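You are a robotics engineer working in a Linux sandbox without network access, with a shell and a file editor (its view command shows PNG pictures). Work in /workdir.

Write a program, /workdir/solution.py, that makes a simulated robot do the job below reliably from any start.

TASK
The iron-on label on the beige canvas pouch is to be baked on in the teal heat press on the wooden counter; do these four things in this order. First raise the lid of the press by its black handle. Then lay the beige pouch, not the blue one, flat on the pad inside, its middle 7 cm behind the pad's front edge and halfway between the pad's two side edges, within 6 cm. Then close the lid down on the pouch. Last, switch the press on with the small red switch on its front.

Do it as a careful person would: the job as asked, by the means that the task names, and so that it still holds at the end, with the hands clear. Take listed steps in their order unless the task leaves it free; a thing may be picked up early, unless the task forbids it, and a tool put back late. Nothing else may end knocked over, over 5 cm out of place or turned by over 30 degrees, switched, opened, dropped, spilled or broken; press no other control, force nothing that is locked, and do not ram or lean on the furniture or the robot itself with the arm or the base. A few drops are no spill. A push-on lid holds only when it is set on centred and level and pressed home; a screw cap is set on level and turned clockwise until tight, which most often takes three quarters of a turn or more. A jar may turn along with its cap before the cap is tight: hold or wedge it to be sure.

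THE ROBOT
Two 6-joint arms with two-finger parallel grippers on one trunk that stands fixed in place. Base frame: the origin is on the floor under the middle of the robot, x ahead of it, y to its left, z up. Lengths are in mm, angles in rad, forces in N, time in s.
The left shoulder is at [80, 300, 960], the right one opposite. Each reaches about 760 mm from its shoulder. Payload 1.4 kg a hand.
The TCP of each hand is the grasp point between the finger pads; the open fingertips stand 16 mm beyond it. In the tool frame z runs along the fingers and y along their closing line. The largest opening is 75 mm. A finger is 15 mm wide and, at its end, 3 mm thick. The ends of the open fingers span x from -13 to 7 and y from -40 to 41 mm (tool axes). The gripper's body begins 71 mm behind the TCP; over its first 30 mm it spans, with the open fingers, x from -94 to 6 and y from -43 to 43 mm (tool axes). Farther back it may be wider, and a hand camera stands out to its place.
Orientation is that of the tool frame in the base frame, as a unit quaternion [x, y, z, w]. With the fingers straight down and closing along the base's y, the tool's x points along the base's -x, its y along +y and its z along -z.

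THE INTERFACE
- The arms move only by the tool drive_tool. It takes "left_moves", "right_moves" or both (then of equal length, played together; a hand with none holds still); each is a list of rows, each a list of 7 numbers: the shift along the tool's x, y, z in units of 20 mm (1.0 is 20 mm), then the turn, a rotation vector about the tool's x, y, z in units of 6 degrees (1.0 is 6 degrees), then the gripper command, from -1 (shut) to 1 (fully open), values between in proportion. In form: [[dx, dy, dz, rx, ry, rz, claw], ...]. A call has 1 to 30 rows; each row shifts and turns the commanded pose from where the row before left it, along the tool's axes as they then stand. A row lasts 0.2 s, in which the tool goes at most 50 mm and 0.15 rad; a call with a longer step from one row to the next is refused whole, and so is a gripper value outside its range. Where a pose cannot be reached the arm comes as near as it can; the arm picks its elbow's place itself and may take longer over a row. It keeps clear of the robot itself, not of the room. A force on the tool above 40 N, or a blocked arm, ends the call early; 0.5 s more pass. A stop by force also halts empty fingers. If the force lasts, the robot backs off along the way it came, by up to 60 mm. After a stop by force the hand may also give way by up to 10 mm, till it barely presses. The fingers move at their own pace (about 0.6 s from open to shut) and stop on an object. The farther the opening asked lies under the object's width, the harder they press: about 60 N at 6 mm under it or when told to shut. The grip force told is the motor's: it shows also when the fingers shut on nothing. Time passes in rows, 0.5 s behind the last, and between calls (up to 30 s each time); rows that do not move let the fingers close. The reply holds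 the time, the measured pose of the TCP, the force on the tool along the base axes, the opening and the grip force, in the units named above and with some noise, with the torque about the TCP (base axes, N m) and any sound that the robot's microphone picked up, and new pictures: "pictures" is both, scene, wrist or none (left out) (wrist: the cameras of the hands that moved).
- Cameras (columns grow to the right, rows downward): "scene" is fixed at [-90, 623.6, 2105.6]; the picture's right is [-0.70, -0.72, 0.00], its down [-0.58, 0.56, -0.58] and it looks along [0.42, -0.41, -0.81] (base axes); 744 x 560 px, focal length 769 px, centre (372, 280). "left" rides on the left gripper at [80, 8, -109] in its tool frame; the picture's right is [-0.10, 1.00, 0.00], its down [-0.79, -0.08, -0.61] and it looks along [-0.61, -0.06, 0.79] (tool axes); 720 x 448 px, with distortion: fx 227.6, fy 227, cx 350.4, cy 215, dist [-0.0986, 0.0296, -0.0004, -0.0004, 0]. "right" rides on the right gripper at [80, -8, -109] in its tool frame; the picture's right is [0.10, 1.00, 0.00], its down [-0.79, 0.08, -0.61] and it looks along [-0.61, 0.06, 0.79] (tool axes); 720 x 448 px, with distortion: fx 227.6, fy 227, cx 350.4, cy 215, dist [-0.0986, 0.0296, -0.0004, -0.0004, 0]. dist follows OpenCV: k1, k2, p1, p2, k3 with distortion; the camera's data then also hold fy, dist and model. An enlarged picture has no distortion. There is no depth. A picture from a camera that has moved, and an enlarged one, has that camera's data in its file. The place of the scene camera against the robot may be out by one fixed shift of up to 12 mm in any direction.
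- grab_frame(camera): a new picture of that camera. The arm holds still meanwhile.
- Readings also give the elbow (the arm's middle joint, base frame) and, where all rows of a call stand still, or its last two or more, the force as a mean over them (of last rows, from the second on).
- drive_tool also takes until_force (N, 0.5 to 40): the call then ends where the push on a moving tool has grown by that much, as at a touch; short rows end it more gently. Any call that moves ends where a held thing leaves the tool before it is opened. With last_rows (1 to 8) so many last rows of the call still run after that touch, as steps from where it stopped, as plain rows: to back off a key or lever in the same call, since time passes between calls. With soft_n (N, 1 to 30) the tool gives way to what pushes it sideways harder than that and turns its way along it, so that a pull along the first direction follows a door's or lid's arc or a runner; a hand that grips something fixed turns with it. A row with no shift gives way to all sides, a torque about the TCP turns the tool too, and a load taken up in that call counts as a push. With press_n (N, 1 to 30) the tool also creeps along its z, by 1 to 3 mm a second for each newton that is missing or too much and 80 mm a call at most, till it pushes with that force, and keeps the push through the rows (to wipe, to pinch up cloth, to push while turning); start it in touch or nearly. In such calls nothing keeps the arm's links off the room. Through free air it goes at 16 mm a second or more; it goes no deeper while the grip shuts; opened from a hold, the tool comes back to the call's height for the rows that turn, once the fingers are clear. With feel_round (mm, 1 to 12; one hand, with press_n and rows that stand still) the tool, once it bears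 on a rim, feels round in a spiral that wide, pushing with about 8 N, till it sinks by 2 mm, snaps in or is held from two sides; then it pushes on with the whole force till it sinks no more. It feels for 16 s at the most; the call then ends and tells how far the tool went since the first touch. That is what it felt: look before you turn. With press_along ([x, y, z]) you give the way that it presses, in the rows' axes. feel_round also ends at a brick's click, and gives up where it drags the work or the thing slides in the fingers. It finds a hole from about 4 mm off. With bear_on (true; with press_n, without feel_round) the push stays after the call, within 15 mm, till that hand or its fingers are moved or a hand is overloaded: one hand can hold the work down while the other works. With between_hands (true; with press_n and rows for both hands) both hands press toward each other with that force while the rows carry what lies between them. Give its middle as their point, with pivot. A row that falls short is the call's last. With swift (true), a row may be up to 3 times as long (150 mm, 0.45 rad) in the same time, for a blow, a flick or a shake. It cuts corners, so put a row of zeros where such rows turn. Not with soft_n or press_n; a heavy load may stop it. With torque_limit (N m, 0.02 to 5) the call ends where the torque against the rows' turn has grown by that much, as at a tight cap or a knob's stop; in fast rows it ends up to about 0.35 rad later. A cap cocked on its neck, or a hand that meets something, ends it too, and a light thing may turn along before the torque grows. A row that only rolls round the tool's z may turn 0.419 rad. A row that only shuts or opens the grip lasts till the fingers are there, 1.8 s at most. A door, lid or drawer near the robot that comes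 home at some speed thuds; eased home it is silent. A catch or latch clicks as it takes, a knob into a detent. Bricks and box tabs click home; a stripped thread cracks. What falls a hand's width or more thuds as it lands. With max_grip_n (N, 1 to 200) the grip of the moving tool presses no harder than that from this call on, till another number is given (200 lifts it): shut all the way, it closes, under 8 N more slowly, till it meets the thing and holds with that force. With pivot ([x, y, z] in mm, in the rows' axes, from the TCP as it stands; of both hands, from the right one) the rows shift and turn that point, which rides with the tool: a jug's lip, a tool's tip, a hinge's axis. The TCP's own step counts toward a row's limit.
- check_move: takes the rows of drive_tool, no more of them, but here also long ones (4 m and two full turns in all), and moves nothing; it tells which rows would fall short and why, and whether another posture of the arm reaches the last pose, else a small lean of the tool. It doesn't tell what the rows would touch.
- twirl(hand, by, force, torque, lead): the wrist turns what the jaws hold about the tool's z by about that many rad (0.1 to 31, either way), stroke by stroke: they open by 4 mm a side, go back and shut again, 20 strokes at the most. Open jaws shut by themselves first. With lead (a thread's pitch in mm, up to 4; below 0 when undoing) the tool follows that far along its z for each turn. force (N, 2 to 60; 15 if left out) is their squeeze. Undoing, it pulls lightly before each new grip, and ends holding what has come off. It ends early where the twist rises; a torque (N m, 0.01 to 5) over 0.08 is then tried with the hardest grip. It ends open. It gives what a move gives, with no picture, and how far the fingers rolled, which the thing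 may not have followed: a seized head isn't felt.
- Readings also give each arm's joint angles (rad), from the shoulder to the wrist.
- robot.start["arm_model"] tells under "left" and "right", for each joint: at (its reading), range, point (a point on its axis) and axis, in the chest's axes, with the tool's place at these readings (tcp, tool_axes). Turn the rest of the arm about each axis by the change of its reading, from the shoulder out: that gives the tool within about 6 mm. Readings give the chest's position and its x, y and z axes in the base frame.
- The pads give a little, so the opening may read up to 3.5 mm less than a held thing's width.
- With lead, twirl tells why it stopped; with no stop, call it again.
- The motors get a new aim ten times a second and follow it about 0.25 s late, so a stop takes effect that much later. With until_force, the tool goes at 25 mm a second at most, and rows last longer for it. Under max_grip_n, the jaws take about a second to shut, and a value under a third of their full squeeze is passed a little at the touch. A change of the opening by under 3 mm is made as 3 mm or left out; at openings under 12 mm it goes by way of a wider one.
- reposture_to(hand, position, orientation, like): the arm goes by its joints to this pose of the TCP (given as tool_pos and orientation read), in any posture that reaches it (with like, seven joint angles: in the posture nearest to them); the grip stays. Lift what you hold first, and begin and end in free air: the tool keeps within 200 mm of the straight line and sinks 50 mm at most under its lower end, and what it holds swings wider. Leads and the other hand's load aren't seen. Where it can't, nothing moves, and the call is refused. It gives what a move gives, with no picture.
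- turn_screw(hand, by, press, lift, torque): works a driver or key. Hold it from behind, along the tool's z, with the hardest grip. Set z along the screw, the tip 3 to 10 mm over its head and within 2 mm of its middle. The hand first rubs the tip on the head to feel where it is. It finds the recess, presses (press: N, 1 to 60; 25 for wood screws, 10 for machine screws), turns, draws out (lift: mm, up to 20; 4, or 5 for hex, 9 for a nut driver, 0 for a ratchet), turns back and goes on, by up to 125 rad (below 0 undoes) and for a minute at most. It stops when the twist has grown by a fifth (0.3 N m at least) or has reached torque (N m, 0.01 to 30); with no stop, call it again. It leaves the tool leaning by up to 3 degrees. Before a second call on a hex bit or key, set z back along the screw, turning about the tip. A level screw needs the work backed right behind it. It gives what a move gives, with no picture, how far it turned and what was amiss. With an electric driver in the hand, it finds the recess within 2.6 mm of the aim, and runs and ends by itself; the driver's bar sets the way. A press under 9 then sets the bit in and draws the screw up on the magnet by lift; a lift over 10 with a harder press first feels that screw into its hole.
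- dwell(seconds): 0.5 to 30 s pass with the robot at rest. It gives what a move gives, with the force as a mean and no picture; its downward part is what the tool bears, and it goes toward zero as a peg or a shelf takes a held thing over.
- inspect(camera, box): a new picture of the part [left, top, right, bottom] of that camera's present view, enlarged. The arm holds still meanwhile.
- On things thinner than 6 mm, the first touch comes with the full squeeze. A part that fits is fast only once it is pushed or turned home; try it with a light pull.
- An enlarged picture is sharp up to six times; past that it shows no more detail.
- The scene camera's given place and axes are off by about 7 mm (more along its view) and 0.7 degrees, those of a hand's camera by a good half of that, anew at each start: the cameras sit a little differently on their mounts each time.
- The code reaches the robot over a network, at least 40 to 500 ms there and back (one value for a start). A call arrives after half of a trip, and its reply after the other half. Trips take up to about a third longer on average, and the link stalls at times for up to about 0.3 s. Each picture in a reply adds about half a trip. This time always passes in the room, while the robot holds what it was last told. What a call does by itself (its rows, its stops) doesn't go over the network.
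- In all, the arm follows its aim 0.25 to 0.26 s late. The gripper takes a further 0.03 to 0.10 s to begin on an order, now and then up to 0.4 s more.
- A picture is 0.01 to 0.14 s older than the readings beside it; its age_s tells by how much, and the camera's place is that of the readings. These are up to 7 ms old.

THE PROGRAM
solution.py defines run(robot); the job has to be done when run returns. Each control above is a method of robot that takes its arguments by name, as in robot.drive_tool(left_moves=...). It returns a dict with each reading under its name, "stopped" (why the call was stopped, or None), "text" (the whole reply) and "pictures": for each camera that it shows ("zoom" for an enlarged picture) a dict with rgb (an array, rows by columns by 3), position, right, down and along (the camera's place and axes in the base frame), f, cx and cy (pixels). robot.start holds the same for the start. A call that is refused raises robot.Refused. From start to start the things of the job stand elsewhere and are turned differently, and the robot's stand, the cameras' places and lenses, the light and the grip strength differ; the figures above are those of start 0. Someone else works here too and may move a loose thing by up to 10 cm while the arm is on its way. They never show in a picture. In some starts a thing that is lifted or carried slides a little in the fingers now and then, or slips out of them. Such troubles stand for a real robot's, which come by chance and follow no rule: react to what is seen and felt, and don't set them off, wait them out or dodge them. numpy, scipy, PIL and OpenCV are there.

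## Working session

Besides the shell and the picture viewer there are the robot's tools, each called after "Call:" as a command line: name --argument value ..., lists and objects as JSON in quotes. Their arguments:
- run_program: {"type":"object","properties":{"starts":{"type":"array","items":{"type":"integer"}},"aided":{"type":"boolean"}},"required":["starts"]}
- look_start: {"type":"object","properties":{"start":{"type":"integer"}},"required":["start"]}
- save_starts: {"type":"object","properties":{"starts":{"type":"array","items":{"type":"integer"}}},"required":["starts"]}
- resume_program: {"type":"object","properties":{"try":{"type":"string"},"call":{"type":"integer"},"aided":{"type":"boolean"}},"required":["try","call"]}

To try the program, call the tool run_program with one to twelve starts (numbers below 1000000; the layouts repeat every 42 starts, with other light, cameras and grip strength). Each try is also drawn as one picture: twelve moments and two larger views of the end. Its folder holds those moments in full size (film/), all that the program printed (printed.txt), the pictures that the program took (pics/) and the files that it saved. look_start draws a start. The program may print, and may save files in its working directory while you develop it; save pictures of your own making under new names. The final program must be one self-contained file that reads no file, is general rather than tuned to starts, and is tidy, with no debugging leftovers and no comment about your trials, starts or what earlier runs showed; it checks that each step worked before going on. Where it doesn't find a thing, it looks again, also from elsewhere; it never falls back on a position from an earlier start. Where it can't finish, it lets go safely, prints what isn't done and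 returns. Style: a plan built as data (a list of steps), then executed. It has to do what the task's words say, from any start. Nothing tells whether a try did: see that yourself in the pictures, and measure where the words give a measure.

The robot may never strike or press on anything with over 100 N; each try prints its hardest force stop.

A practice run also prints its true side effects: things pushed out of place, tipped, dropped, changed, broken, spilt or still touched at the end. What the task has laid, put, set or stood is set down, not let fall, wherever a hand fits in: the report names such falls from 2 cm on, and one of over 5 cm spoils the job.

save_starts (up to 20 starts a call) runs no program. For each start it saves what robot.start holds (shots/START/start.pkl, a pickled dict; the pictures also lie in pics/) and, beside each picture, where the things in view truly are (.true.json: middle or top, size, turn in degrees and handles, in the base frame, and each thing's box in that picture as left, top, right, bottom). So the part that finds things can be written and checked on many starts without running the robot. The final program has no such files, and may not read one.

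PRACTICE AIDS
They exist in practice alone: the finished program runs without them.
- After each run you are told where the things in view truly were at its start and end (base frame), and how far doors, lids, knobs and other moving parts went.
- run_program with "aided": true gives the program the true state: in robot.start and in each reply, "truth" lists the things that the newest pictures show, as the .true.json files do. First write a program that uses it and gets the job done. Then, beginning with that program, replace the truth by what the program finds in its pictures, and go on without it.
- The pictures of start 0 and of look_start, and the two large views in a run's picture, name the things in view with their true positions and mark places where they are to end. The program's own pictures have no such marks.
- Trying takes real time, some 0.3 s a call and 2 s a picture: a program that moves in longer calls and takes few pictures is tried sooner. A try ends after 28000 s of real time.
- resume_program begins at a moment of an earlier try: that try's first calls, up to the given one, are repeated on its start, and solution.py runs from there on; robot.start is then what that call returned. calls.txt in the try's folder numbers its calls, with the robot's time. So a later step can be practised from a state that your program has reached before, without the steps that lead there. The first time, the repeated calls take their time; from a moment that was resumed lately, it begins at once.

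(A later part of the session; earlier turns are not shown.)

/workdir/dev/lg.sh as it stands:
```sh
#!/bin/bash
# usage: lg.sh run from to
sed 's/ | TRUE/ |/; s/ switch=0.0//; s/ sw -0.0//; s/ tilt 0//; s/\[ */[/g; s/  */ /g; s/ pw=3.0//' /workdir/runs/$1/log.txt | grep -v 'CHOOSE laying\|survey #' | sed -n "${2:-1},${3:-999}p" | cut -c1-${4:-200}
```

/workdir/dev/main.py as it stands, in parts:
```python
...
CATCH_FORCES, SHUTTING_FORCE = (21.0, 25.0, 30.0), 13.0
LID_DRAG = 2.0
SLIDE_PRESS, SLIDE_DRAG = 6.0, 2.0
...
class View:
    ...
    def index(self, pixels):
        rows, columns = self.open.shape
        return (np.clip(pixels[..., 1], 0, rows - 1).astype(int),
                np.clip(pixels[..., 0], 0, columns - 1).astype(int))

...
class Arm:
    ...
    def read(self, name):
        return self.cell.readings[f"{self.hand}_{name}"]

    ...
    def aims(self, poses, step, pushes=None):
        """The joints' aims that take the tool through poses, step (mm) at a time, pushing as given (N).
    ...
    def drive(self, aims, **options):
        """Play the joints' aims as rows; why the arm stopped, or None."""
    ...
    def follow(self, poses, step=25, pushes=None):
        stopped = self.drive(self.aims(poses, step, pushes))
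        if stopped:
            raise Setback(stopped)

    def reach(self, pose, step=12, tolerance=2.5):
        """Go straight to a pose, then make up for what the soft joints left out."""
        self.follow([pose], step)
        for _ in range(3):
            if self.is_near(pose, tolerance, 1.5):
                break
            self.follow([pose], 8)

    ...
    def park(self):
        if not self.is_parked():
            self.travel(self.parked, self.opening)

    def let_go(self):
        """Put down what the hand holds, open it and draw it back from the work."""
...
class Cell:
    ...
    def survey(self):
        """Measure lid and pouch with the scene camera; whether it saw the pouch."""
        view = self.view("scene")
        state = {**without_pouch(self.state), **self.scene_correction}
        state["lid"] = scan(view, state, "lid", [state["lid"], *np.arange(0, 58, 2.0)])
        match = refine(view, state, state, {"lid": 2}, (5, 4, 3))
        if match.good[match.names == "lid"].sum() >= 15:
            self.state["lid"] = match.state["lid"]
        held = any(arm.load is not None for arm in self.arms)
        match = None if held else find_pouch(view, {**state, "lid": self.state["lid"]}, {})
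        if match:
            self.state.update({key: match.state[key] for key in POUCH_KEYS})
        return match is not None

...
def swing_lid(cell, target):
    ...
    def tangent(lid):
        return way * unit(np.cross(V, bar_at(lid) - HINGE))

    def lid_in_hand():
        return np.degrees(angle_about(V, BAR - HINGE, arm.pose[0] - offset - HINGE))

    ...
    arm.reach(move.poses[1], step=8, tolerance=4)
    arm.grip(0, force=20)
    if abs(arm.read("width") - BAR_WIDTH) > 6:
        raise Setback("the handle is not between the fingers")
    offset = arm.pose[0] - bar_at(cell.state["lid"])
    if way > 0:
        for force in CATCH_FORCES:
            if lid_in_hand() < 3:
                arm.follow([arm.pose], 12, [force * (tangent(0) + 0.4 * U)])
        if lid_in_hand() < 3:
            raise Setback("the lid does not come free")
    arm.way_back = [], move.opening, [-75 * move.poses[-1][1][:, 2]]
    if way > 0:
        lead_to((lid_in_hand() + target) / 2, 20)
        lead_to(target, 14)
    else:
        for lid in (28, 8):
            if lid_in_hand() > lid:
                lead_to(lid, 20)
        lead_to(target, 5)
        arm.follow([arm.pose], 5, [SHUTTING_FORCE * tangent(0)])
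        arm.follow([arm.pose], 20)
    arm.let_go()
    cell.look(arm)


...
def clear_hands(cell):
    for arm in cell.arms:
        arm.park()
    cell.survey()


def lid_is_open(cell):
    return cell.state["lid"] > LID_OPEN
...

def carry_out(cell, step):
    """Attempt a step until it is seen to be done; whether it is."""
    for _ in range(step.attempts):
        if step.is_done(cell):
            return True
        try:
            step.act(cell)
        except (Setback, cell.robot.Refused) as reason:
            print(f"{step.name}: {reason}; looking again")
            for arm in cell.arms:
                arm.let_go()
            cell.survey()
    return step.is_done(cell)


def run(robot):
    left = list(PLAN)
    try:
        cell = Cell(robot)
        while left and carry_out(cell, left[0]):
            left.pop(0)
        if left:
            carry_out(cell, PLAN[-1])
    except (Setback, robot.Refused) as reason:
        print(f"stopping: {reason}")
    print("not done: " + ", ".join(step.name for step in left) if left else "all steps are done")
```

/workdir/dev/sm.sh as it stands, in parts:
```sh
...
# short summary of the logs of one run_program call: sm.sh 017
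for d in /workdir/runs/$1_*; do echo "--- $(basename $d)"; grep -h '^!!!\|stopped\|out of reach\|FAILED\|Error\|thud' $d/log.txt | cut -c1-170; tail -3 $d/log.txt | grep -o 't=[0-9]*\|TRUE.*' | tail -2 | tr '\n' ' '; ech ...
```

View /tmp/m.png

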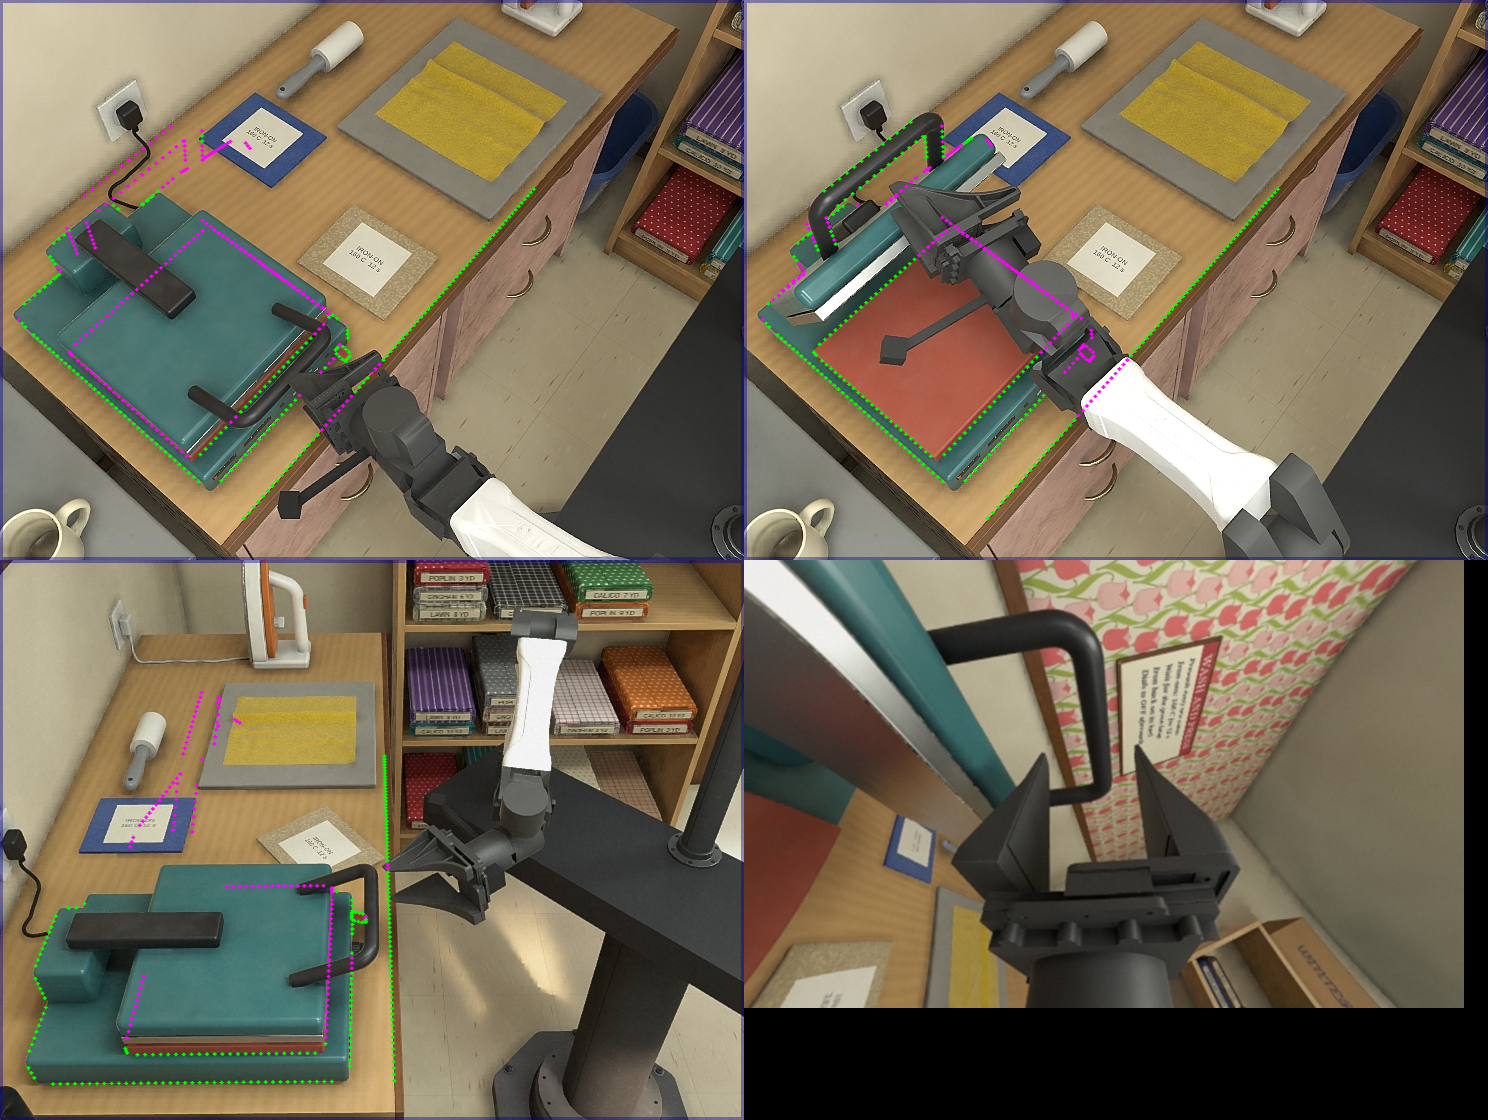

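```bash
cd /workdir; python3 - <<'EOF'
s=open('dev/main.py').read()
def rep(a,b,cnt=1):
    global s
    assert s.count(a)>=1,a
    if cnt==1: assert s.count(a)==1,(a,s.count(a))
    s=s.replace(a,b)
def block(start,end,new):
    global s
    i=s.index(start); j=s.index(end,i); s=s[:i]+new+s[j:]
rep('''if match.good[match.names == "lid"].sum() >= 15:''','''if match.good[np.isin(match.names, ("lid", "leg", "bar"))].sum() >= 22:''')
rep("LID_DRAG = 2.0","LID_DRAG = 4.0")
rep('''                arm.follow([arm.pose], 12, [force * (tangent(0) + 0.4 * U)])''','''                arm.push(force * (tangent(0) + 0.4 * U), 12)''')
rep('''        arm.follow([arm.pose], 5, [SHUTTING_FORCE * tangent(0)])
        arm.follow([arm.pose], 20)
    arm.let_go()
''','''        arm.push(SHUTTING_FORCE * tangent(0), 5)
    arm.push(np.zeros(3), 20)
    cell.state["lid"] = lid_in_hand()
    arm.let_go()
''')
rep('''    def reach(self, pose, step=12''','''    def push(self, force, step):
        """Build up a force (N) where the tool is; a stop against what holds it is no fault."""
        self.drive(self.aims([self.pose], step, [force]))

    def reach(self, pose, step=12''')
block('def carry_out(cell, step):','def run(robot):','''def carry_out(cell, step):
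    """Attempt a step until it is seen to be done; whether it is."""
    troubled = False
    for _ in range(step.attempts):
        try:
            if troubled:
                troubled = False
                clear_hands(cell)
            if step.is_done(cell):
                return True
            step.act(cell)
        except (Setback, cell.robot.Refused) as reason:
            print(f"{step.name}: {reason}; looking again")
            troubled = True
    return step.is_done(cell)


''')
rep('''    for arm in cell.arms:
        arm.park()
    cell.survey()
''','''    for arm in cell.arms:
        arm.let_go()
    for arm in cell.arms:
        arm.park()
    cell.survey()
''')
open('dev/main.py','w').write(s)
EOF
for s in 7 24; do dev/lg.sh 017_start$s 22 200 200 | sed 's/ lead \[[^]]*\]//; s/ | lid [-0-9.]*//; s/ m [0-9.]*//; s/ t=[0-9]*//' | grep -v "travel\|grip/let" | cut -c1-150; done
```

```text
 #21 l foll/reach p [-56. 36.1 242.4] err [1.4 1.1 1.9] [0.1 -0.7 0.2] w 56.0 F [-4. 2. -2.] pouch [-3. -290. 3.] yaw 75
LOOK #23 left d [0.2 -2.3 1.1 0.3 0.3 0. ] tot [1.4 -15.2 -30.7] [1.8 2.1 -0.5] good 144/176 label 0/0 lid=9.1 pu=-2.9 pv=-290.4 pyaw=75.3 pouch [-3. 
 #24 l foll/reach p [-13.9 24.4 233.1] err [1. 0.4 2.6] [0.1 -0.8 0.5] w 56.0 F [-5. 1. 1.] pouch [-3. -290. 3.] yaw 75
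 #25 l grip/swing_ p [-12.9 23.9 228.7] err [0. 0. 0.] [0. 0. 0.] w 19.5 F [-1. 0. 0.] pouch [-3. -290. 3.] yaw 75
 #26 l foll/lead_t p [49.6 25.4 353.9] err [-2.9 1.5 -10. ] [1.2 2.6 0.3] w 19.0 F [-8. 2. -2.] pouch [-3. -290. 3.] yaw 75
 #27 l foll/lead_t p [164.6 26.8 465.6] err [-0.7 1.4 3.4] [0.5 -0.1 0.1] w 18.0 F [-12. 2. -5.] pouch [-3. -290. 3.] yaw 75
 #27 l let_/swing_ p [164.6 26.8 465.6] err [0. 0. 0.] [0. 0. 0.] w 18.0 F [-12. 2. -5.] pouch [-3. -290. 3.] yaw 75
 #29 l let_/swing_ p [93.3 49.8 450.5] err [-3.2 1.3 7.8] [-0.1 -1.2 0.3] w 56.0 F [6. -2. 4.] pouch [-3. -290. 3.] yaw 75
LOOK #31 left d [10.1 -2.4 1.5 -0.5 0.4 0.3] tot [11.5 -17.6 -29.2] [1.4 2.6 -0.3] good 134/142 label 0/0 lid=52.5 pu=-2.9 pv=-290.4 pyaw=75.3 pouch [
===== lay the beige pouch on the pad
CHOOSE pinch_from 10.74 ((-29.7 -281.1 3.0) right -1 -15 8 0) base 9.21 margin 0.27 cpu 1.3
CHOOSE stroke 1.28 (right -1 0 55) base 0.06 margin 0.84 cpu 0.1
LOOK #35 right d [-2.8 -15.9 -22.2 -1.3 1.8 -1.1] tot [-2.8 -15.9 -22.2] [-1.3 1.8 -1.1] good 140/146 label 34/34 lid=52.7 pu=-3.0 pv=-291.0 pyaw=75.3
CHOOSE stroke 0.07 (right -1 0 55) base 0.06 margin 0.80 cpu 0.0
 #36 r foll/reach p [-15.2 -292.5 50.1] err [-3. 1.6 -1. ] [0.2 0.7 0.2] w 0.0 F [-5. -3. 0.] pouch [-3. -290. 3.] yaw 75
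LOOK #38 right d [0. 1.5 -0.6 -0. 0.2 0.3] tot [-2.8 -14.4 -22.8] [-1.3 2. -0.7] good 139/150 label 30/30 lid=52.8 pu=-2.9 pv=-291.7 pyaw=75.5 pouch [
 #39 r foll/reach p [-13.2 -293.2 30.1] err [-1.1 1.5 -1. ] [0. 0.2 0.4] w 0.0 F [1. 1. 2.] pouch [-3. -290. 3.] yaw 75
 #40 r foll/slide_ p [-41.5 -280.7 46. ] err [-2.7 3.3 -0.1] [0.2 0.4 -0. ] w 0.0 F [0. -1. -3.] pouch [-26. -277. 3.] yaw 76
 #41 r foll/slide_ p [-98.1 -283.3 155.4] err [-1.9 0.8 2.4] [0.1 0.3 0.4] w 0.0 F [0. -1. -5.] pouch [-26. -277. 3.] yaw 76
LOOK #43 right d [1.6 -0.5 -0.7 -0.2 -0.1 -0.5] tot [-1.3 -14.9 -23.5] [-1.5 1.8 -1.3] good 172/187 label 40/40 lid=52.7 pu=-25.7 pv=-276.6 pyaw=75.8 
CHOOSE pinch_from 8.06 (None right -1 -15 8 -15) base 6.50 margin 0.26 cpu 0.9
CHOOSE pinch 8.06 (right -1 -15 8 -15) base 6.50 margin 0.26 cpu 0.3
LOOK #46 right d [8.5 1.7 4.5 0.3 -0.8 0.5] tot [7.2 -13.3 -19. ] [-1.2 1. -0.7] good 120/141 label 40/40 lid=52.7 pu=-25.4 pv=-277.1 pyaw=75.8 pouch 
CHOOSE pinch 6.76 (right -1 -15 8 -15) base 6.58 margin 0.28 cpu 0.2
 #47 r foll/reach p [-143.7 -280.7 93.3] err [-3.6 0.3 -0.9] [0.2 0.2 0.3] w 40.0 F [-1. 1. 5.] pouch [-26. -277. 3.] yaw 76
LOOK #49 right d [-0. -0.3 0.4 -0.1 -0.2 -0. ] tot [7.2 -13.6 -18.7] [-1.3 0.8 -0.8] good 100/144 label 26/26 lid=52.5 pu=-25.5 pv=-277.3 pyaw=75.8 po
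 #50 r foll/reach p [-142.9 -280. 7.9] err [-2.7 1.2 -1.1] [-0.3 0.5 0.2] w 40.0 F [-0. -0. 3.] pouch [-26. -277. 3.] yaw 76
 #51 r foll/reach p [-142. -279.6 6.2] err [-1.8 1.6 -2.8] [-0.3 0.5 0.2] w 40.0 F [-2. -0. 4.] pouch [-26. -277. 3.] yaw 76
 #52 r foll/reach p [-142.1 -279.6 5.7] err [-1.9 1.6 -3.3] [-0.2 0.6 0.2] w 40.0 F [-1. -0. 2.] pouch [-26. -277. 3.] yaw 76
 #53 r foll/reach p [-140.2 -277.3 7.9] err [-0. 3.9 -1.1] [0.2 0.1 0.5] w 40.0 F [-1. 1. 1.] pouch [-26. -277. 3.] yaw 76
 #54 r foll/reach p [-100. -290.3 4.5] err [-1.4 2. 1.5] [0.6 0.2 0.3] w 40.0 F [-2. -1. 3.] pouch [-26. -277. 3.] yaw 76
 #55 r foll/reach p [-99.5 -291.1 1.2] err [-0.9 1.2 -1.8] [0.1 0.3 -0. ] w 40.0 F [-1. -1. 3.] pouch [-26. -277. 3.] yaw 76
 #56 r foll/reach p [-99.7 -291.2 24.2] err [-1.1 1.1 1.1] [-0.2 0.6 0.1] w 40.0 F [2. 2. -3.] pouch [-26. -277. 5.] yaw 76 tilt 2
 #57 r grip/carry_ p [-99.7 -291.4 24. ] err [0. 0. 0.] [0. 0. 0.] w 4.0 F [1. 1. 1.] pouch [-24. -278. 13.] yaw 76 tilt 8
 #58 r foll/carry_ p [-40. -292. 133.7] err [-1.4 0.4 -2.4] [-0.4 1.1 -0. ] w 4.0 F [-3. -1. -2.] pouch [34. -277. 119.] yaw 76 tilt 10
 #59 r foll/reach p [3.2 -30.2 113.4] err [-3.8 2.7 -2.6] [-0.7 1. 0.5] w 3.8 F [-6. -9. 1.] pouch [76. 3. 108.] yaw 91 tilt 2
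LOOK #61 right d [2.6 2.6 -5.8 -0.2 0.3 0.2] tot [9.8 -11. -24.4] [-1.5 1.1 -0.6] good 154/188 label 0/0 lid=52.0 pouch [76. 3. 108.] yaw 91 tilt 2
 #62 r foll/reach p [5.8 -33.4 108.3] err [-1.2 -0.6 -7.7] [-1. 1. 0.] w 3.8 F [7. 10. -5.] pouch [74. -1. 107.] yaw 90 tilt 2
 #63 r foll/reach p [6.3 -31.3 113.9] err [-0.7 1.5 -2.1] [-0.4 0.3 0.1] w 3.8 F [-2. -2. -2.] pouch [75. 1. 114.] yaw 90 tilt 1
 #64 r foll/reach p [6.5 -32.1 77.4] err [-0.5 0.7 -0.6] [-0.4 0.4 0.2] w 3.8 F [-6. -8. 2.] pouch [75. 1. 79.] yaw 91 tilt 1
 #65 r let_/carry_ p [6.3 -32.6 77.4] err [-0.7 0.2 -0.6] [-0.2 0.4 -0.1] w 3.8 F [-7. -9. 2.] pouch [75. 0. 79.] yaw 90 tilt 1
 #67 r let_/carry_ p [-88.2 -28.7 81.4] err [-3.8 3.1 -0.1] [-0.2 0.3 0.3] w 33.8 F [5. 9. -5.] pouch [75. 0. 78.] yaw 90
 #68 r foll/carry_ p [-91. -27.2 172.4] err [-2.8 1.5 1. ] [-0.7 0.4 0.3] w 33.8 F [-2. -6. -2.] pouch [75. 0. 78.] yaw 90
LOOK #70 right d [-0.4 1.2 0.7 -0.4 -0.4 -0.2] tot [9.4 -9.8 -23.8] [-1.9 0.7 -0.9] good 233/351 label 30/40 lid=52.9 pu=75.1 pv=-0.6 pyaw=90.2 pw=78.
===== close the lid
CHOOSE handle 2.96 (left -1 15 0 -20 0) base 1.58 margin 0.28 cpu 0.7
LOOK #75 left d [-1.9 11.8 5.3 0.7 0.4 0.9] tot [9.6 -5.8 -23.9] [2. 3. 0.6] good 92/94 label 0/0 lid=52.4 pu=75.2 pv=0.3 pyaw=90.4 pw=78.0 pouch [75.
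CHOOSE handle 1.77 (left -1 15 0 -20 0) base 1.58 margin 0.28 cpu 0.6
 #76 l foll/reach p [119.4 -7.7 454. ] err [-1.4 1.6 2.5] [0.1 -0.8 0.6] w 56.0 F [-10. 3. -4.] pouch [75. 0. 78.] yaw 90
LOOK #78 left d [0.1 -2.3 0.1 0. 0.4 -0.4] tot [9.7 -8.1 -23.8] [2. 3.3 0.1] good 97/98 label 0/0 lid=52.4 pu=75.2 pv=0.3 pyaw=90.4 pw=78.0 pouch [75.
 #79 l foll/reach p [160.4 4.1 470.7] err [-1.4 1.8 4.5] [0.1 -0.8 0.1] w 56.0 F [-13. 3. -5.] pouch [75. 0. 78.] yaw 90
 #80 l foll/reach p [163. 1.6 462.9] err [1.2 -0.7 -3.3] [0.1 0.4 0.1] w 56.0 F [-8. 3. -4.] pouch [75. 0. 78.] yaw 90
 #81 l grip/swing_ p [160.3 3.4 469.5] err [0. 0. 0.] [0. 0. 0.] w 19.5 F [4. -1. 2.] pouch [75. 0. 78.] yaw 90
 #82 l foll/lead_t p [41.1 2.7 354.3] err [-0.4 -0.7 1. ] [0.2 -1.1 0. ] w 19.8 F [5. -0. -1.] pouch [75. 0. 78.] yaw 90
 #83 l foll/lead_t p [-12.6 2.6 238.3] err [1.1 -0.1 9.4] [-0.5 -2.6 0.1] w 20.0 F [3. -2. 3.] pouch [75. 0. 78.] yaw 90
 #84 ['heard: click']
 #84 l foll/lead_t p [-24.4 1.9 172.3] err [-0.4 -0.7 -3.6] [0.7 -0.4 -0.2] w 20.0 F [-0. 0. 4.] pouch [75. 0. 78.] yaw 90
 #85 l foll/swing_ p [-24.9 1.7 168.6] err [-0.5 -0.2 -3.7] [0.3 -1.9 -0.1] w 20.0 F [6. -2. 8.] pouch [75. 0. 78.] yaw 90
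 #86 l foll/swing_ p [-24.5 2.7 171.9] err [0.4 1. 3.3] [-0.6 -1.5 0. ] w 20.0 F [-2. 1. 1.] pouch [75. 0. 78.] yaw 90
 #86 l let_/swing_ p [-24.5 2.7 171.9] err [0. 0. 0.] [0. 0. 0.] w 20.0 F [-2. 1. 1.] pouch [75. 0. 78.] yaw 90
 #88 l let_/swing_ p [-94.7 -14.2 163. ] err [1.3 1.8 1.5] [0.4 -0.5 0.6] w 56.0 F [4. -2. -4.] pouch [75. 0. 78.] yaw 90
LOOK #90 left d [-2.2 4.1 2.3 0.7 -0.5 0.3] tot [7.6 -4. -21.5] [2.7 2.8 0.4] good 135/167 label 0/0 lid=0.2 pouch [75. 0. 78.] yaw 90
===== switch the press on
CHOOSE shovel 3.03 (right -1 0 26) base 0.44 margin 0.71 cpu 0.1
LOOK #96 right d [-3. -5.6 -3.5 0.3 -1.5 -0. ] tot [6.5 -15.4 -27.3] [-1.6 -0.8 -0.9] good 109/168 label 0/0 lid=-0.1 pouch [75. 0. 78.] yaw 90
CHOOSE shovel 1.76 (right -1 0 26) base 0.44 margin 0.73 cpu 0.1
 #97 r foll/reach p [-39.5 -122.1 50.4] err [-1.5 0.9 -1.1] [-0. -0.2 0.1] w 63.8 F [-4. -5. 0.] pouch [75. 0. 78.] yaw 90
LOOK #99 right d [-3.2 1.9 4.4 -0. 2.3 0.3] tot [3.3 -13.5 -22.9] [-1.6 1.5 -0.5] good 134/182 label 0/0 lid=0.3 pouch [75. 0. 78.] yaw 90
 #100 r foll/reach p [-39.4 -122.6 41.3] err [-1.4 0.4 -2.2] [-0.3 0.4 0.3] w 63.8 F [0. 0. 2.] pouch [75. 0. 78.] yaw 90
 #101 r foll/reach p [-37.7 -123.4 42.8] err [0.3 -0.4 -0.7] [0.2 0.1 -0. ] w 63.8 F [-2. -1. 1.] pouch [75. 0. 78.] yaw 90
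 #102 r foll/reach p [-7.5 -122.6 44.9] err [-1.5 0.4 1.4] [0.1 0.1 0.1] w 63.8 F [-4. -4. 0.] pouch [75. 0. 78.] yaw 90
 #103 ['heard: click']
 #103 r foll/flip_s p [-6.8 -123.4 63.1] err [-0.8 -0.4 5.6] [-0.6 0.3 0.2] w 64.0 F [-2. -2. -6.] sw 40.0 pouch [75. 0. 78.] yaw 90
 #103 r let_/flip_s p [-6.8 -123.4 63.1] err [0. 0. 0.] [0. 0. 0.] w 64.0 F [-2. -2. -6.] sw 40.0 pouch [75. 0. 78.] yaw 90
 #105 r let_/flip_s p [-78.6 -122.4 66.8] err [-1.8 1. 3.8] [0.2 -0.2 0.1] w 63.8 F [3. 4. -1.] sw 40.0 pouch [75. 0. 78.] yaw 90
LOOK #107 right d [3.1 -2.2 -1.5 -0.1 -0.6 -0.2] tot [6.4 -15.7 -24.4] [-1.7 0.9 -0.8] good 116/173 label 0/0 lid=0.3 sw 40.0 pouch [75. 0. 78.] yaw 9
===== take the hands away
!!! all steps are done
LOOK #23 right d [11.3 6.8 -11.5 -1.4 -2.5 0.4] tot [1.3 -13.1 6.5] [2.2 -4.5 -0.4] good 171/178 label 40/40 lid=51.0 pu=36.6 pv=-290.9 pyaw=165.7 pou
CHOOSE stroke 0.08 (right -1 0 55) base 0.06 margin 0.50 cpu 0.0
 #24 r foll/reach p [24.9 -296.7 48.1] err [-2.4 -2.7 -3.1] [-0.3 0.3 -0. ] w 0.0 F [-4. 0. -0.] pouch [36.1 -289.9 3. ] yaw 166
LOOK #26 right d [0.6 0.5 0.4 -0.7 -0.2 0.1] tot [1.9 -12.6 6.9] [1.4 -4.7 -0.2] good 151/160 label 30/30 lid=51.0 pu=36.6 pv=-290.8 pyaw=165.8 pouch 
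 #27 r foll/reach p [27.1 -296.2 27.6] err [-0.3 -2.4 -3.5] [-0.6 0.1 -0.2] w 0.0 F [1. 1. 2.] pouch [36.1 -289.9 3. ] yaw 166
 #28 r foll/reach p [25.9 -292.9 29.5] err [-1.5 0.9 -1.6] [0.2 0.4 0.2] w 0.0 F [-0. 0. -3.] pouch [36.1 -289.9 3. ] yaw 166
 #29 r foll/slide_ p [-33.9 -270.6 48.1] err [0.1 2.3 2. ] [0.4 -0.4 0.3] w 0.0 F [1. 0. -2.] pouch [-25.4 -263.8 3. ] yaw 166
 #30 r foll/slide_ p [-91.4 -274.5 152.5] err [-0.1 -1.5 -0.5] [0.3 -0.2 0.2] w 0.0 F [-2. -2. -3.] pouch [-25.4 -263.8 3. ] yaw 166
LOOK #32 right d [-1.5 4. -2.8 1.4 0.6 -0.2] tot [0.4 -8.6 4.1] [2.9 -4.1 -0.5] good 181/197 label 40/40 lid=51.1 pu=-24.6 pv=-264.0 pyaw=166.1 pouch 
CHOOSE pinch_from 5.53 (None left -1 -30 4 15) base 3.63 margin 0.43 cpu 1.3
CHOOSE pinch 5.53 (left -1 -30 4 15) base 3.63 margin 0.43 cpu 0.5
LOOK #37 left d [3.8 -5.6 -7. 0.8 0.4 1.4] tot [3.8 -5.6 -7. ] [0.8 0.4 1.4] good 90/96 label 40/40 lid=50.7 pu=-24.3 pv=-264.4 pyaw=166.0 pouch [-25.
CHOOSE pinch 4.33 (left -1 -30 4 15) base 3.68 margin 0.41 cpu 0.4
 #38 l foll/reach p [-145.2 -226.4 81.6] err [-4.2 -0.6 -2.3] [0.1 0.6 -0.4] w 40.0 F [0. -1. 2.] pouch [-25.4 -263.8 3. ] yaw 166
LOOK #40 left d [0.4 -1.2 -0.2 -0. -0. -0.1] tot [4.2 -6.9 -7.1] [0.8 0.3 1.2] good 94/117 label 28/28 lid=50.9 pu=-24.0 pv=-264.2 pyaw=166.1 pouch [-
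 #41 l foll/reach p [-141.5 -223.6 1. ] err [-0.7 2.1 -5.3] [0.1 0.9 0. ] w 40.0 F [-4. 5. 5.] pouch [-25.4 -263.8 3. ] yaw 166
 #42 l foll/reach p [-139.5 -226.6 10.1] err [1.2 -0.9 3.8] [-0.1 -0.8 0.1] w 40.0 F [2. -3. -7.] pouch [-25.4 -263.8 3. ] yaw 166
 #43 l foll/reach p [-140.4 -225.1 4.3] err [0.3 0.6 -2. ] [0.2 0.5 -0.4] w 40.0 F [0. -2. 0.] pouch [-25.4 -263.8 3. ] yaw 166
 #44 l foll/reach p [-101.5 -251.4 4.8] err [-1.4 -2.2 1.8] [0.2 -0. -0.3] w 40.0 F [-3. 9. 5.] pouch [-25.4 -263.8 3. ] yaw 166
 #45 l foll/reach p [-100.5 -248.8 2.5] err [-0.4 0.3 -0.5] [-0.3 0. 0.1] w 40.0 F [-2. 4. 4.] pouch [-25.4 -263.8 3. ] yaw 166
 #46 l foll/reach p [-102.8 -250.1 10. ] err [-2.7 -0.9 -5.7] [0.3 0.5 -0.1] w 40.0 F [4. -4. -5.] pouch [-25.4 -263.8 3. ] yaw 166
 #47 l foll/reach p [-100.2 -249.5 19.1] err [-0.1 -0.4 3.4] [-0.1 -0.1 -0.3] w 40.0 F [3. -4. -6.] pouch [-25.4 -263.8 3. ] yaw 166
 #48 l foll/reach p [-99.9 -250.9 18.2] err [0.2 -1.7 2.5] [0. -0.6 -0.4] w 40.0 F [-3. 7. 5.] pouch [-24.7 -264.5 3. ] yaw 166
 #49 l foll/reach p [-99.7 -247.9 12.6] err [0.4 1.3 -3.1] [0.2 0.2 0.2] w 40.0 F [1. -1. 1.] pouch [-24.7 -264.5 3. ] yaw 166
 #50 l grip/carry_ p [-99.7 -248. 13.5] err [0. 0. 0.] [0. 0. 0.] w 4.0 F [-0. -1. 1.] pouch [-24. -263.8 10. ] yaw 166 tilt 4
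 #51 l foll/carry_ p [-42.7 -252.3 122.5] err [-2.6 -3.2 -6.2] [0.5 1. -0.1] w 4.0 F [-7. 9. 0.] pouch [32.6 -272.2 115. ] yaw 166 tilt 5
 #52 l foll/reach p [5.8 -23.4 110.2] err [-1.2 -0.1 -5.8] [0.4 1.2 0.1] w 4.0 F [2. -2. 0.] pouch [78.6 -1.4 109. ] yaw 16 tilt 2
LOOK #54 left d [-0.9 -2.4 -1.6 -0.4 0. 0.1] tot [3.3 -9.2 -8.8] [0.4 0.4 1.3] good 157/211 label 0/0 lid=50.9 pouch [78.6 -1.4 108. ] yaw 16 tilt 2
 #55 l foll/reach p [6.4 -24.6 112. ] err [-0.6 -1.2 -4. ] [0. 0.5 -0.2] w 4.0 F [-5. 4. 1.] pouch [80. -1.4 113. ] yaw 16 tilt 1
 #56 l foll/reach p [7.1 -22.5 113.3] err [0.1 0.9 -2.7] [-0.1 0.4 0.1] w 4.0 F [-4. 3. 1.] pouch [80.7 0.7 115. ] yaw 16 tilt 1
 #57 l foll/reach p [5.9 -26.2 78.1] err [-1.1 -2.9 0.1] [0.1 0.5 -0.4] w 4.0 F [-2. 2. 2.] pouch [80.7 -0.7 80. ] yaw 15 tilt 1
 #58 l let_/carry_ p [5.8 -24. 76.2] err [-1.2 -0.6 -1.8] [0.1 -0. -0.2] w 4.0 F [-4. 3. 2.] pouch [80. -0. 79.] yaw 15 tilt 1
 #60 l let_/carry_ p [-84.2 -25.5 77.3] err [-0. -1.2 -3.3] [0. 0.3 -0.1] w 33.8 F [4. -4. -3.] pouch [80. -0. 78.] yaw 15
 #61 l foll/carry_ p [-85.4 -25.6 171.3] err [-1.1 -0.1 4. ] [0.1 -0.3 -0. ] w 33.8 F [0. -1. -2.] pouch [80. -0. 78.] yaw 15
LOOK #63 left d [0.2 1.3 1.3 0.1 0.1 0.2] tot [3.6 -7.9 -7.4] [0.5 0.5 1.6] good 207/298 label 30/40 lid=51.1 pu=79.8 pv=-0.8 pyaw=15.3 pw=78.0 pouch 
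===== close the lid
CHOOSE handle 3.54 (right -1 30 20 -40 0) base 2.02 margin 0.26 cpu 0.8
LOOK #68 right d [-13.6 -12.9 12.7 1.1 2.4 -0.1] tot [-13.1 -21.5 16.8] [3.9 -1.7 -0.6] good 178/182 label 8/8 lid=51.1 pu=80.7 pv=-0.4 pyaw=15.3 pw=7
CHOOSE handle 2.37 (right -1 30 10 -20 -25) base 1.94 margin 0.35 cpu 0.7
 #69 r foll/reach p [115.4 -41.5 444.8] err [0.4 1.2 -9.6] [-0.3 0.5 -0.1] w 55.8 F [-6. -1. -3.] pouch [80. -0. 78.] yaw 15
 #70 r foll/reach p [116.5 -39.6 445.5] err [1.4 3.1 -8.9] [-0.9 0.8 0.4] w 55.8 F [-4. -0. -2.] pouch [80. -0. 78.] yaw 15
 #71 r foll/reach p [115.9 -43.2 453.8] err [0.9 -0.4 -0.6] [0.2 -0.1 -0.2] w 55.8 F [6. 1. 3.] pouch [80. -0. 78.] yaw 15
LOOK #73 right d [-1.4 3.7 -1.5 -0.2 -0.6 -0.1] tot [-14.5 -17.8 15.3] [3.7 -2.3 -0.7] good 133/136 label 5/5 lid=50.5 pu=79.6 pv=-0.2 pyaw=15.4 pw=78
 #74 r foll/reach p [150.1 -20.3 453.4] err [-0.4 0.3 -4. ] [0.1 0.3 0. ] w 55.8 F [-8. -1. -5.] pouch [80. -0. 78.] yaw 15
 #75 r foll/reach p [152.1 -16.9 448.2] err [1.5 3.7 -9.2] [-0.6 0.7 0. ] w 55.8 F [-3. 0. -0.] pouch [80. -0. 78.] yaw 15
 #76 r foll/reach p [152. -18.9 450.2] err [1.5 1.6 -7.2] [-0.7 0.7 0.6] w 55.8 F [-0. -0. -3.] pouch [80. -0. 78.] yaw 15
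 #77 r foll/reach p [150.4 -19. 454.1] err [-0.2 1.6 -3.3] [0.1 0. -0. ] w 55.8 F [-3. -1. -1.] pouch [80. -0. 78.] yaw 15
 #78 r grip/swing_ p [149.6 -19.4 458.4] err [0. 0. 0.] [0. 0. 0.] w 19.8 F [2. 0. 1.] pouch [80. -0. 78.] yaw 15
 #79 r foll/lead_t p [39.6 -19.3 356.3] err [-1.6 0.2 7. ] [0.8 -1.3 -0.1] w 20.2 F [4. 1. 4.] pouch [80. -0. 78.] yaw 15
 #80 r foll/lead_t p [-20.7 -20.2 228.8] err [-2.9 -0.9 1.4] [0.1 -0.8 -1.2] w 20.2 F [-2. -0. 4.] pouch [80. -0. 78.] yaw 15
 #81 ['heard: click']
 #81 r foll/lead_t p [-32.6 -21.3 172.2] err [-2.2 -1.1 -1.2] [0.2 -0.1 -0.2] w 20.2 F [-1. -1. 6.] pouch [80. -0. 78.] yaw 15
 #82 r foll/swing_ p [-33.1 -19.7 169.6] err [-0.4 1.6 -2.6] [1.7 -1.6 -0.2] w 20.5 F [-4. -2. 15.] pouch [80. -0. 77.] yaw 15
 #83 r foll/swing_ p [-32.2 -20.3 172. ] err [0.8 -0.6 2.4] [0. -0.6 -0.5] w 20.5 F [3. -0. 5.] pouch [80. -0. 78.] yaw 15
 #83 r let_/swing_ p [-32.2 -20.3 172. ] err [0. 0. 0.] [0. 0. 0.] w 20.5 F [3. -0. 5.] pouch [80. -0. 78.] yaw 15
 #85 r let_/swing_ p [-100.7 -60.3 170.5] err [-3.3 -3. -4.2] [-0.3 0.6 0.2] w 56.2 F [6. 3. -2.] pouch [80. -0. 78.] yaw 15
LOOK #87 right d [5.9 1.6 -4.8 0.3 0.3 -0.4] tot [-8.6 -16.1 10.4] [4. -2. -1.1] good 123/173 label 0/0 lid=-0.2 pouch [80. -0. 78.] yaw 15
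===== switch the press on
CHOOSE shovel 2.87 (right -1 0 26) base 0.44 margin 0.49 cpu 0.1
LOOK #90 right d [1.1 5.5 -2.7 -0.2 -1.1 1.1] tot [-7.5 -10.6 7.7] [3.8 -3. 0.1] good 122/173 label 0/0 lid=0.3 pouch [80. -0. 78.] yaw 15
CHOOSE shovel 1.75 (right -1 0 26) base 0.44 margin 0.50 cpu 0.1
 #91 r foll/reach p [-40.1 -124.5 46.6] err [-2. -1.5 -4.9] [-0.6 0.5 -0.2] w 64.4 F [-1. 1. 2.] pouch [80. -0. 78.] yaw 15
 #92 r foll/reach p [-40.6 -124.3 46.5] err [-2.6 -1.3 -5. ] [-0.3 0.5 -0. ] w 64.4 F [3. 1. -2.] pouch [80. -0. 78.] yaw 15
 #93 r foll/reach p [-39.2 -120.2 54.7] err [-1.2 2.8 3.2] [0.9 -0. 0.1] w 64.4 F [4. 1. -3.] pouch [80. -0. 78.] yaw 15
 #94 r foll/reach p [-40.5 -123.6 47.6] err [-2.4 -0.6 -3.9] [-0.2 0.4 -0.1] w 64.4 F [-2. -2. 1.] pouch [80. -0. 78.] yaw 15
LOOK #96 right d [0.5 -2.5 1.4 0.2 -0.4 0.7] tot [-7. -13.1 9.2] [4. -3.4 0.8] good 115/182 label 0/0 lid=0.4 pouch [80. -0. 78.] yaw 15
 #97 r foll/reach p [-41.1 -124.5 40. ] err [-3.1 -1.5 -3.4] [-0.6 0.7 -0.3] w 64.4 F [-4. -5. 2.] pouch [80. -0. 78.] yaw 15
 #98 r foll/reach p [-40.3 -123.9 39.9] err [-2.3 -0.9 -3.5] [-0.2 0.4 -0.3] w 64.4 F [3. 2. -1.] pouch [80. -0. 78.] yaw 15
 #99 r foll/reach p [-40.5 -123.9 42.8] err [-2.4 -0.9 -0.6] [0.2 0.4 -0.2] w 64.4 F [4. 2. -1.] pouch [80. -0. 78.] yaw 15
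 #100 r foll/reach p [-40.3 -123.9 39.2] err [-2.3 -0.9 -4.2] [-0.1 0.3 -0.2] w 64.4 F [-2. 0. 2.] pouch [80. -0. 78.] yaw 15
 #101 r foll/reach p [-9.1 -122.6 39. ] err [-3. 0.4 -4.4] [-0.3 0.5 -0.2] w 64.4 F [-4. -1. 1.] pouch [80. -0. 78.] yaw 15
 #102 r foll/reach p [-8.1 -123.2 38.4] err [-2. -0.2 -5. ] [-0.4 0.4 -0.1] w 64.4 F [3. 3. -2.] pouch [80. -0. 78.] yaw 15
 #103 r foll/reach p [-8.2 -123. 42.9] err [-2.2 -0. -0.5] [0.3 0.1 -0.2] w 64.4 F [2. 0. -2.] pouch [80. -0. 78.] yaw 15
 #104 ['heard: click']
 #104 r foll/flip_s p [-7.4 -122.8 63.5] err [-1.4 0.2 6.1] [-0.4 -0. -0.2] w 64.4 F [1. 1. -4.] sw 40.0 pouch [80. -0. 78.] yaw 15
 #104 r let_/flip_s p [-7.4 -122.8 63.5] err [0. 0. 0.] [0. 0. 0.] w 64.4 F [1. 1. -4.] sw 40.0 pouch [80. -0. 78.] yaw 15
 #106 r let_/flip_s p [-80.7 -121. 67.1] err [-3.2 1.7 3.6] [0.7 0.2 -0. ] w 64.4 F [-3. -5. -1.] sw 40.0 pouch [80. -0. 78.] yaw 15
LOOK #108 right d [2. 2. -3.8 -0.3 -0.1 -0.9] tot [-5. -11.2 5.3] [3.6 -3.5 -0.1] good 118/174 label 0/0 lid=0.3 sw 40.0 pouch [80. -0. 78.] yaw 15
===== take the hands away
!!! all steps are done
```

```bash
cd /workdir; sed -i 's/            self.follow(\[pose\], 8)/            self.follow([pose], 2)/' dev/main.py; grep -n "self.follow(\[pose\], 2)" dev/main.py
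```

```text
729:            self.follow([pose], 2)
```

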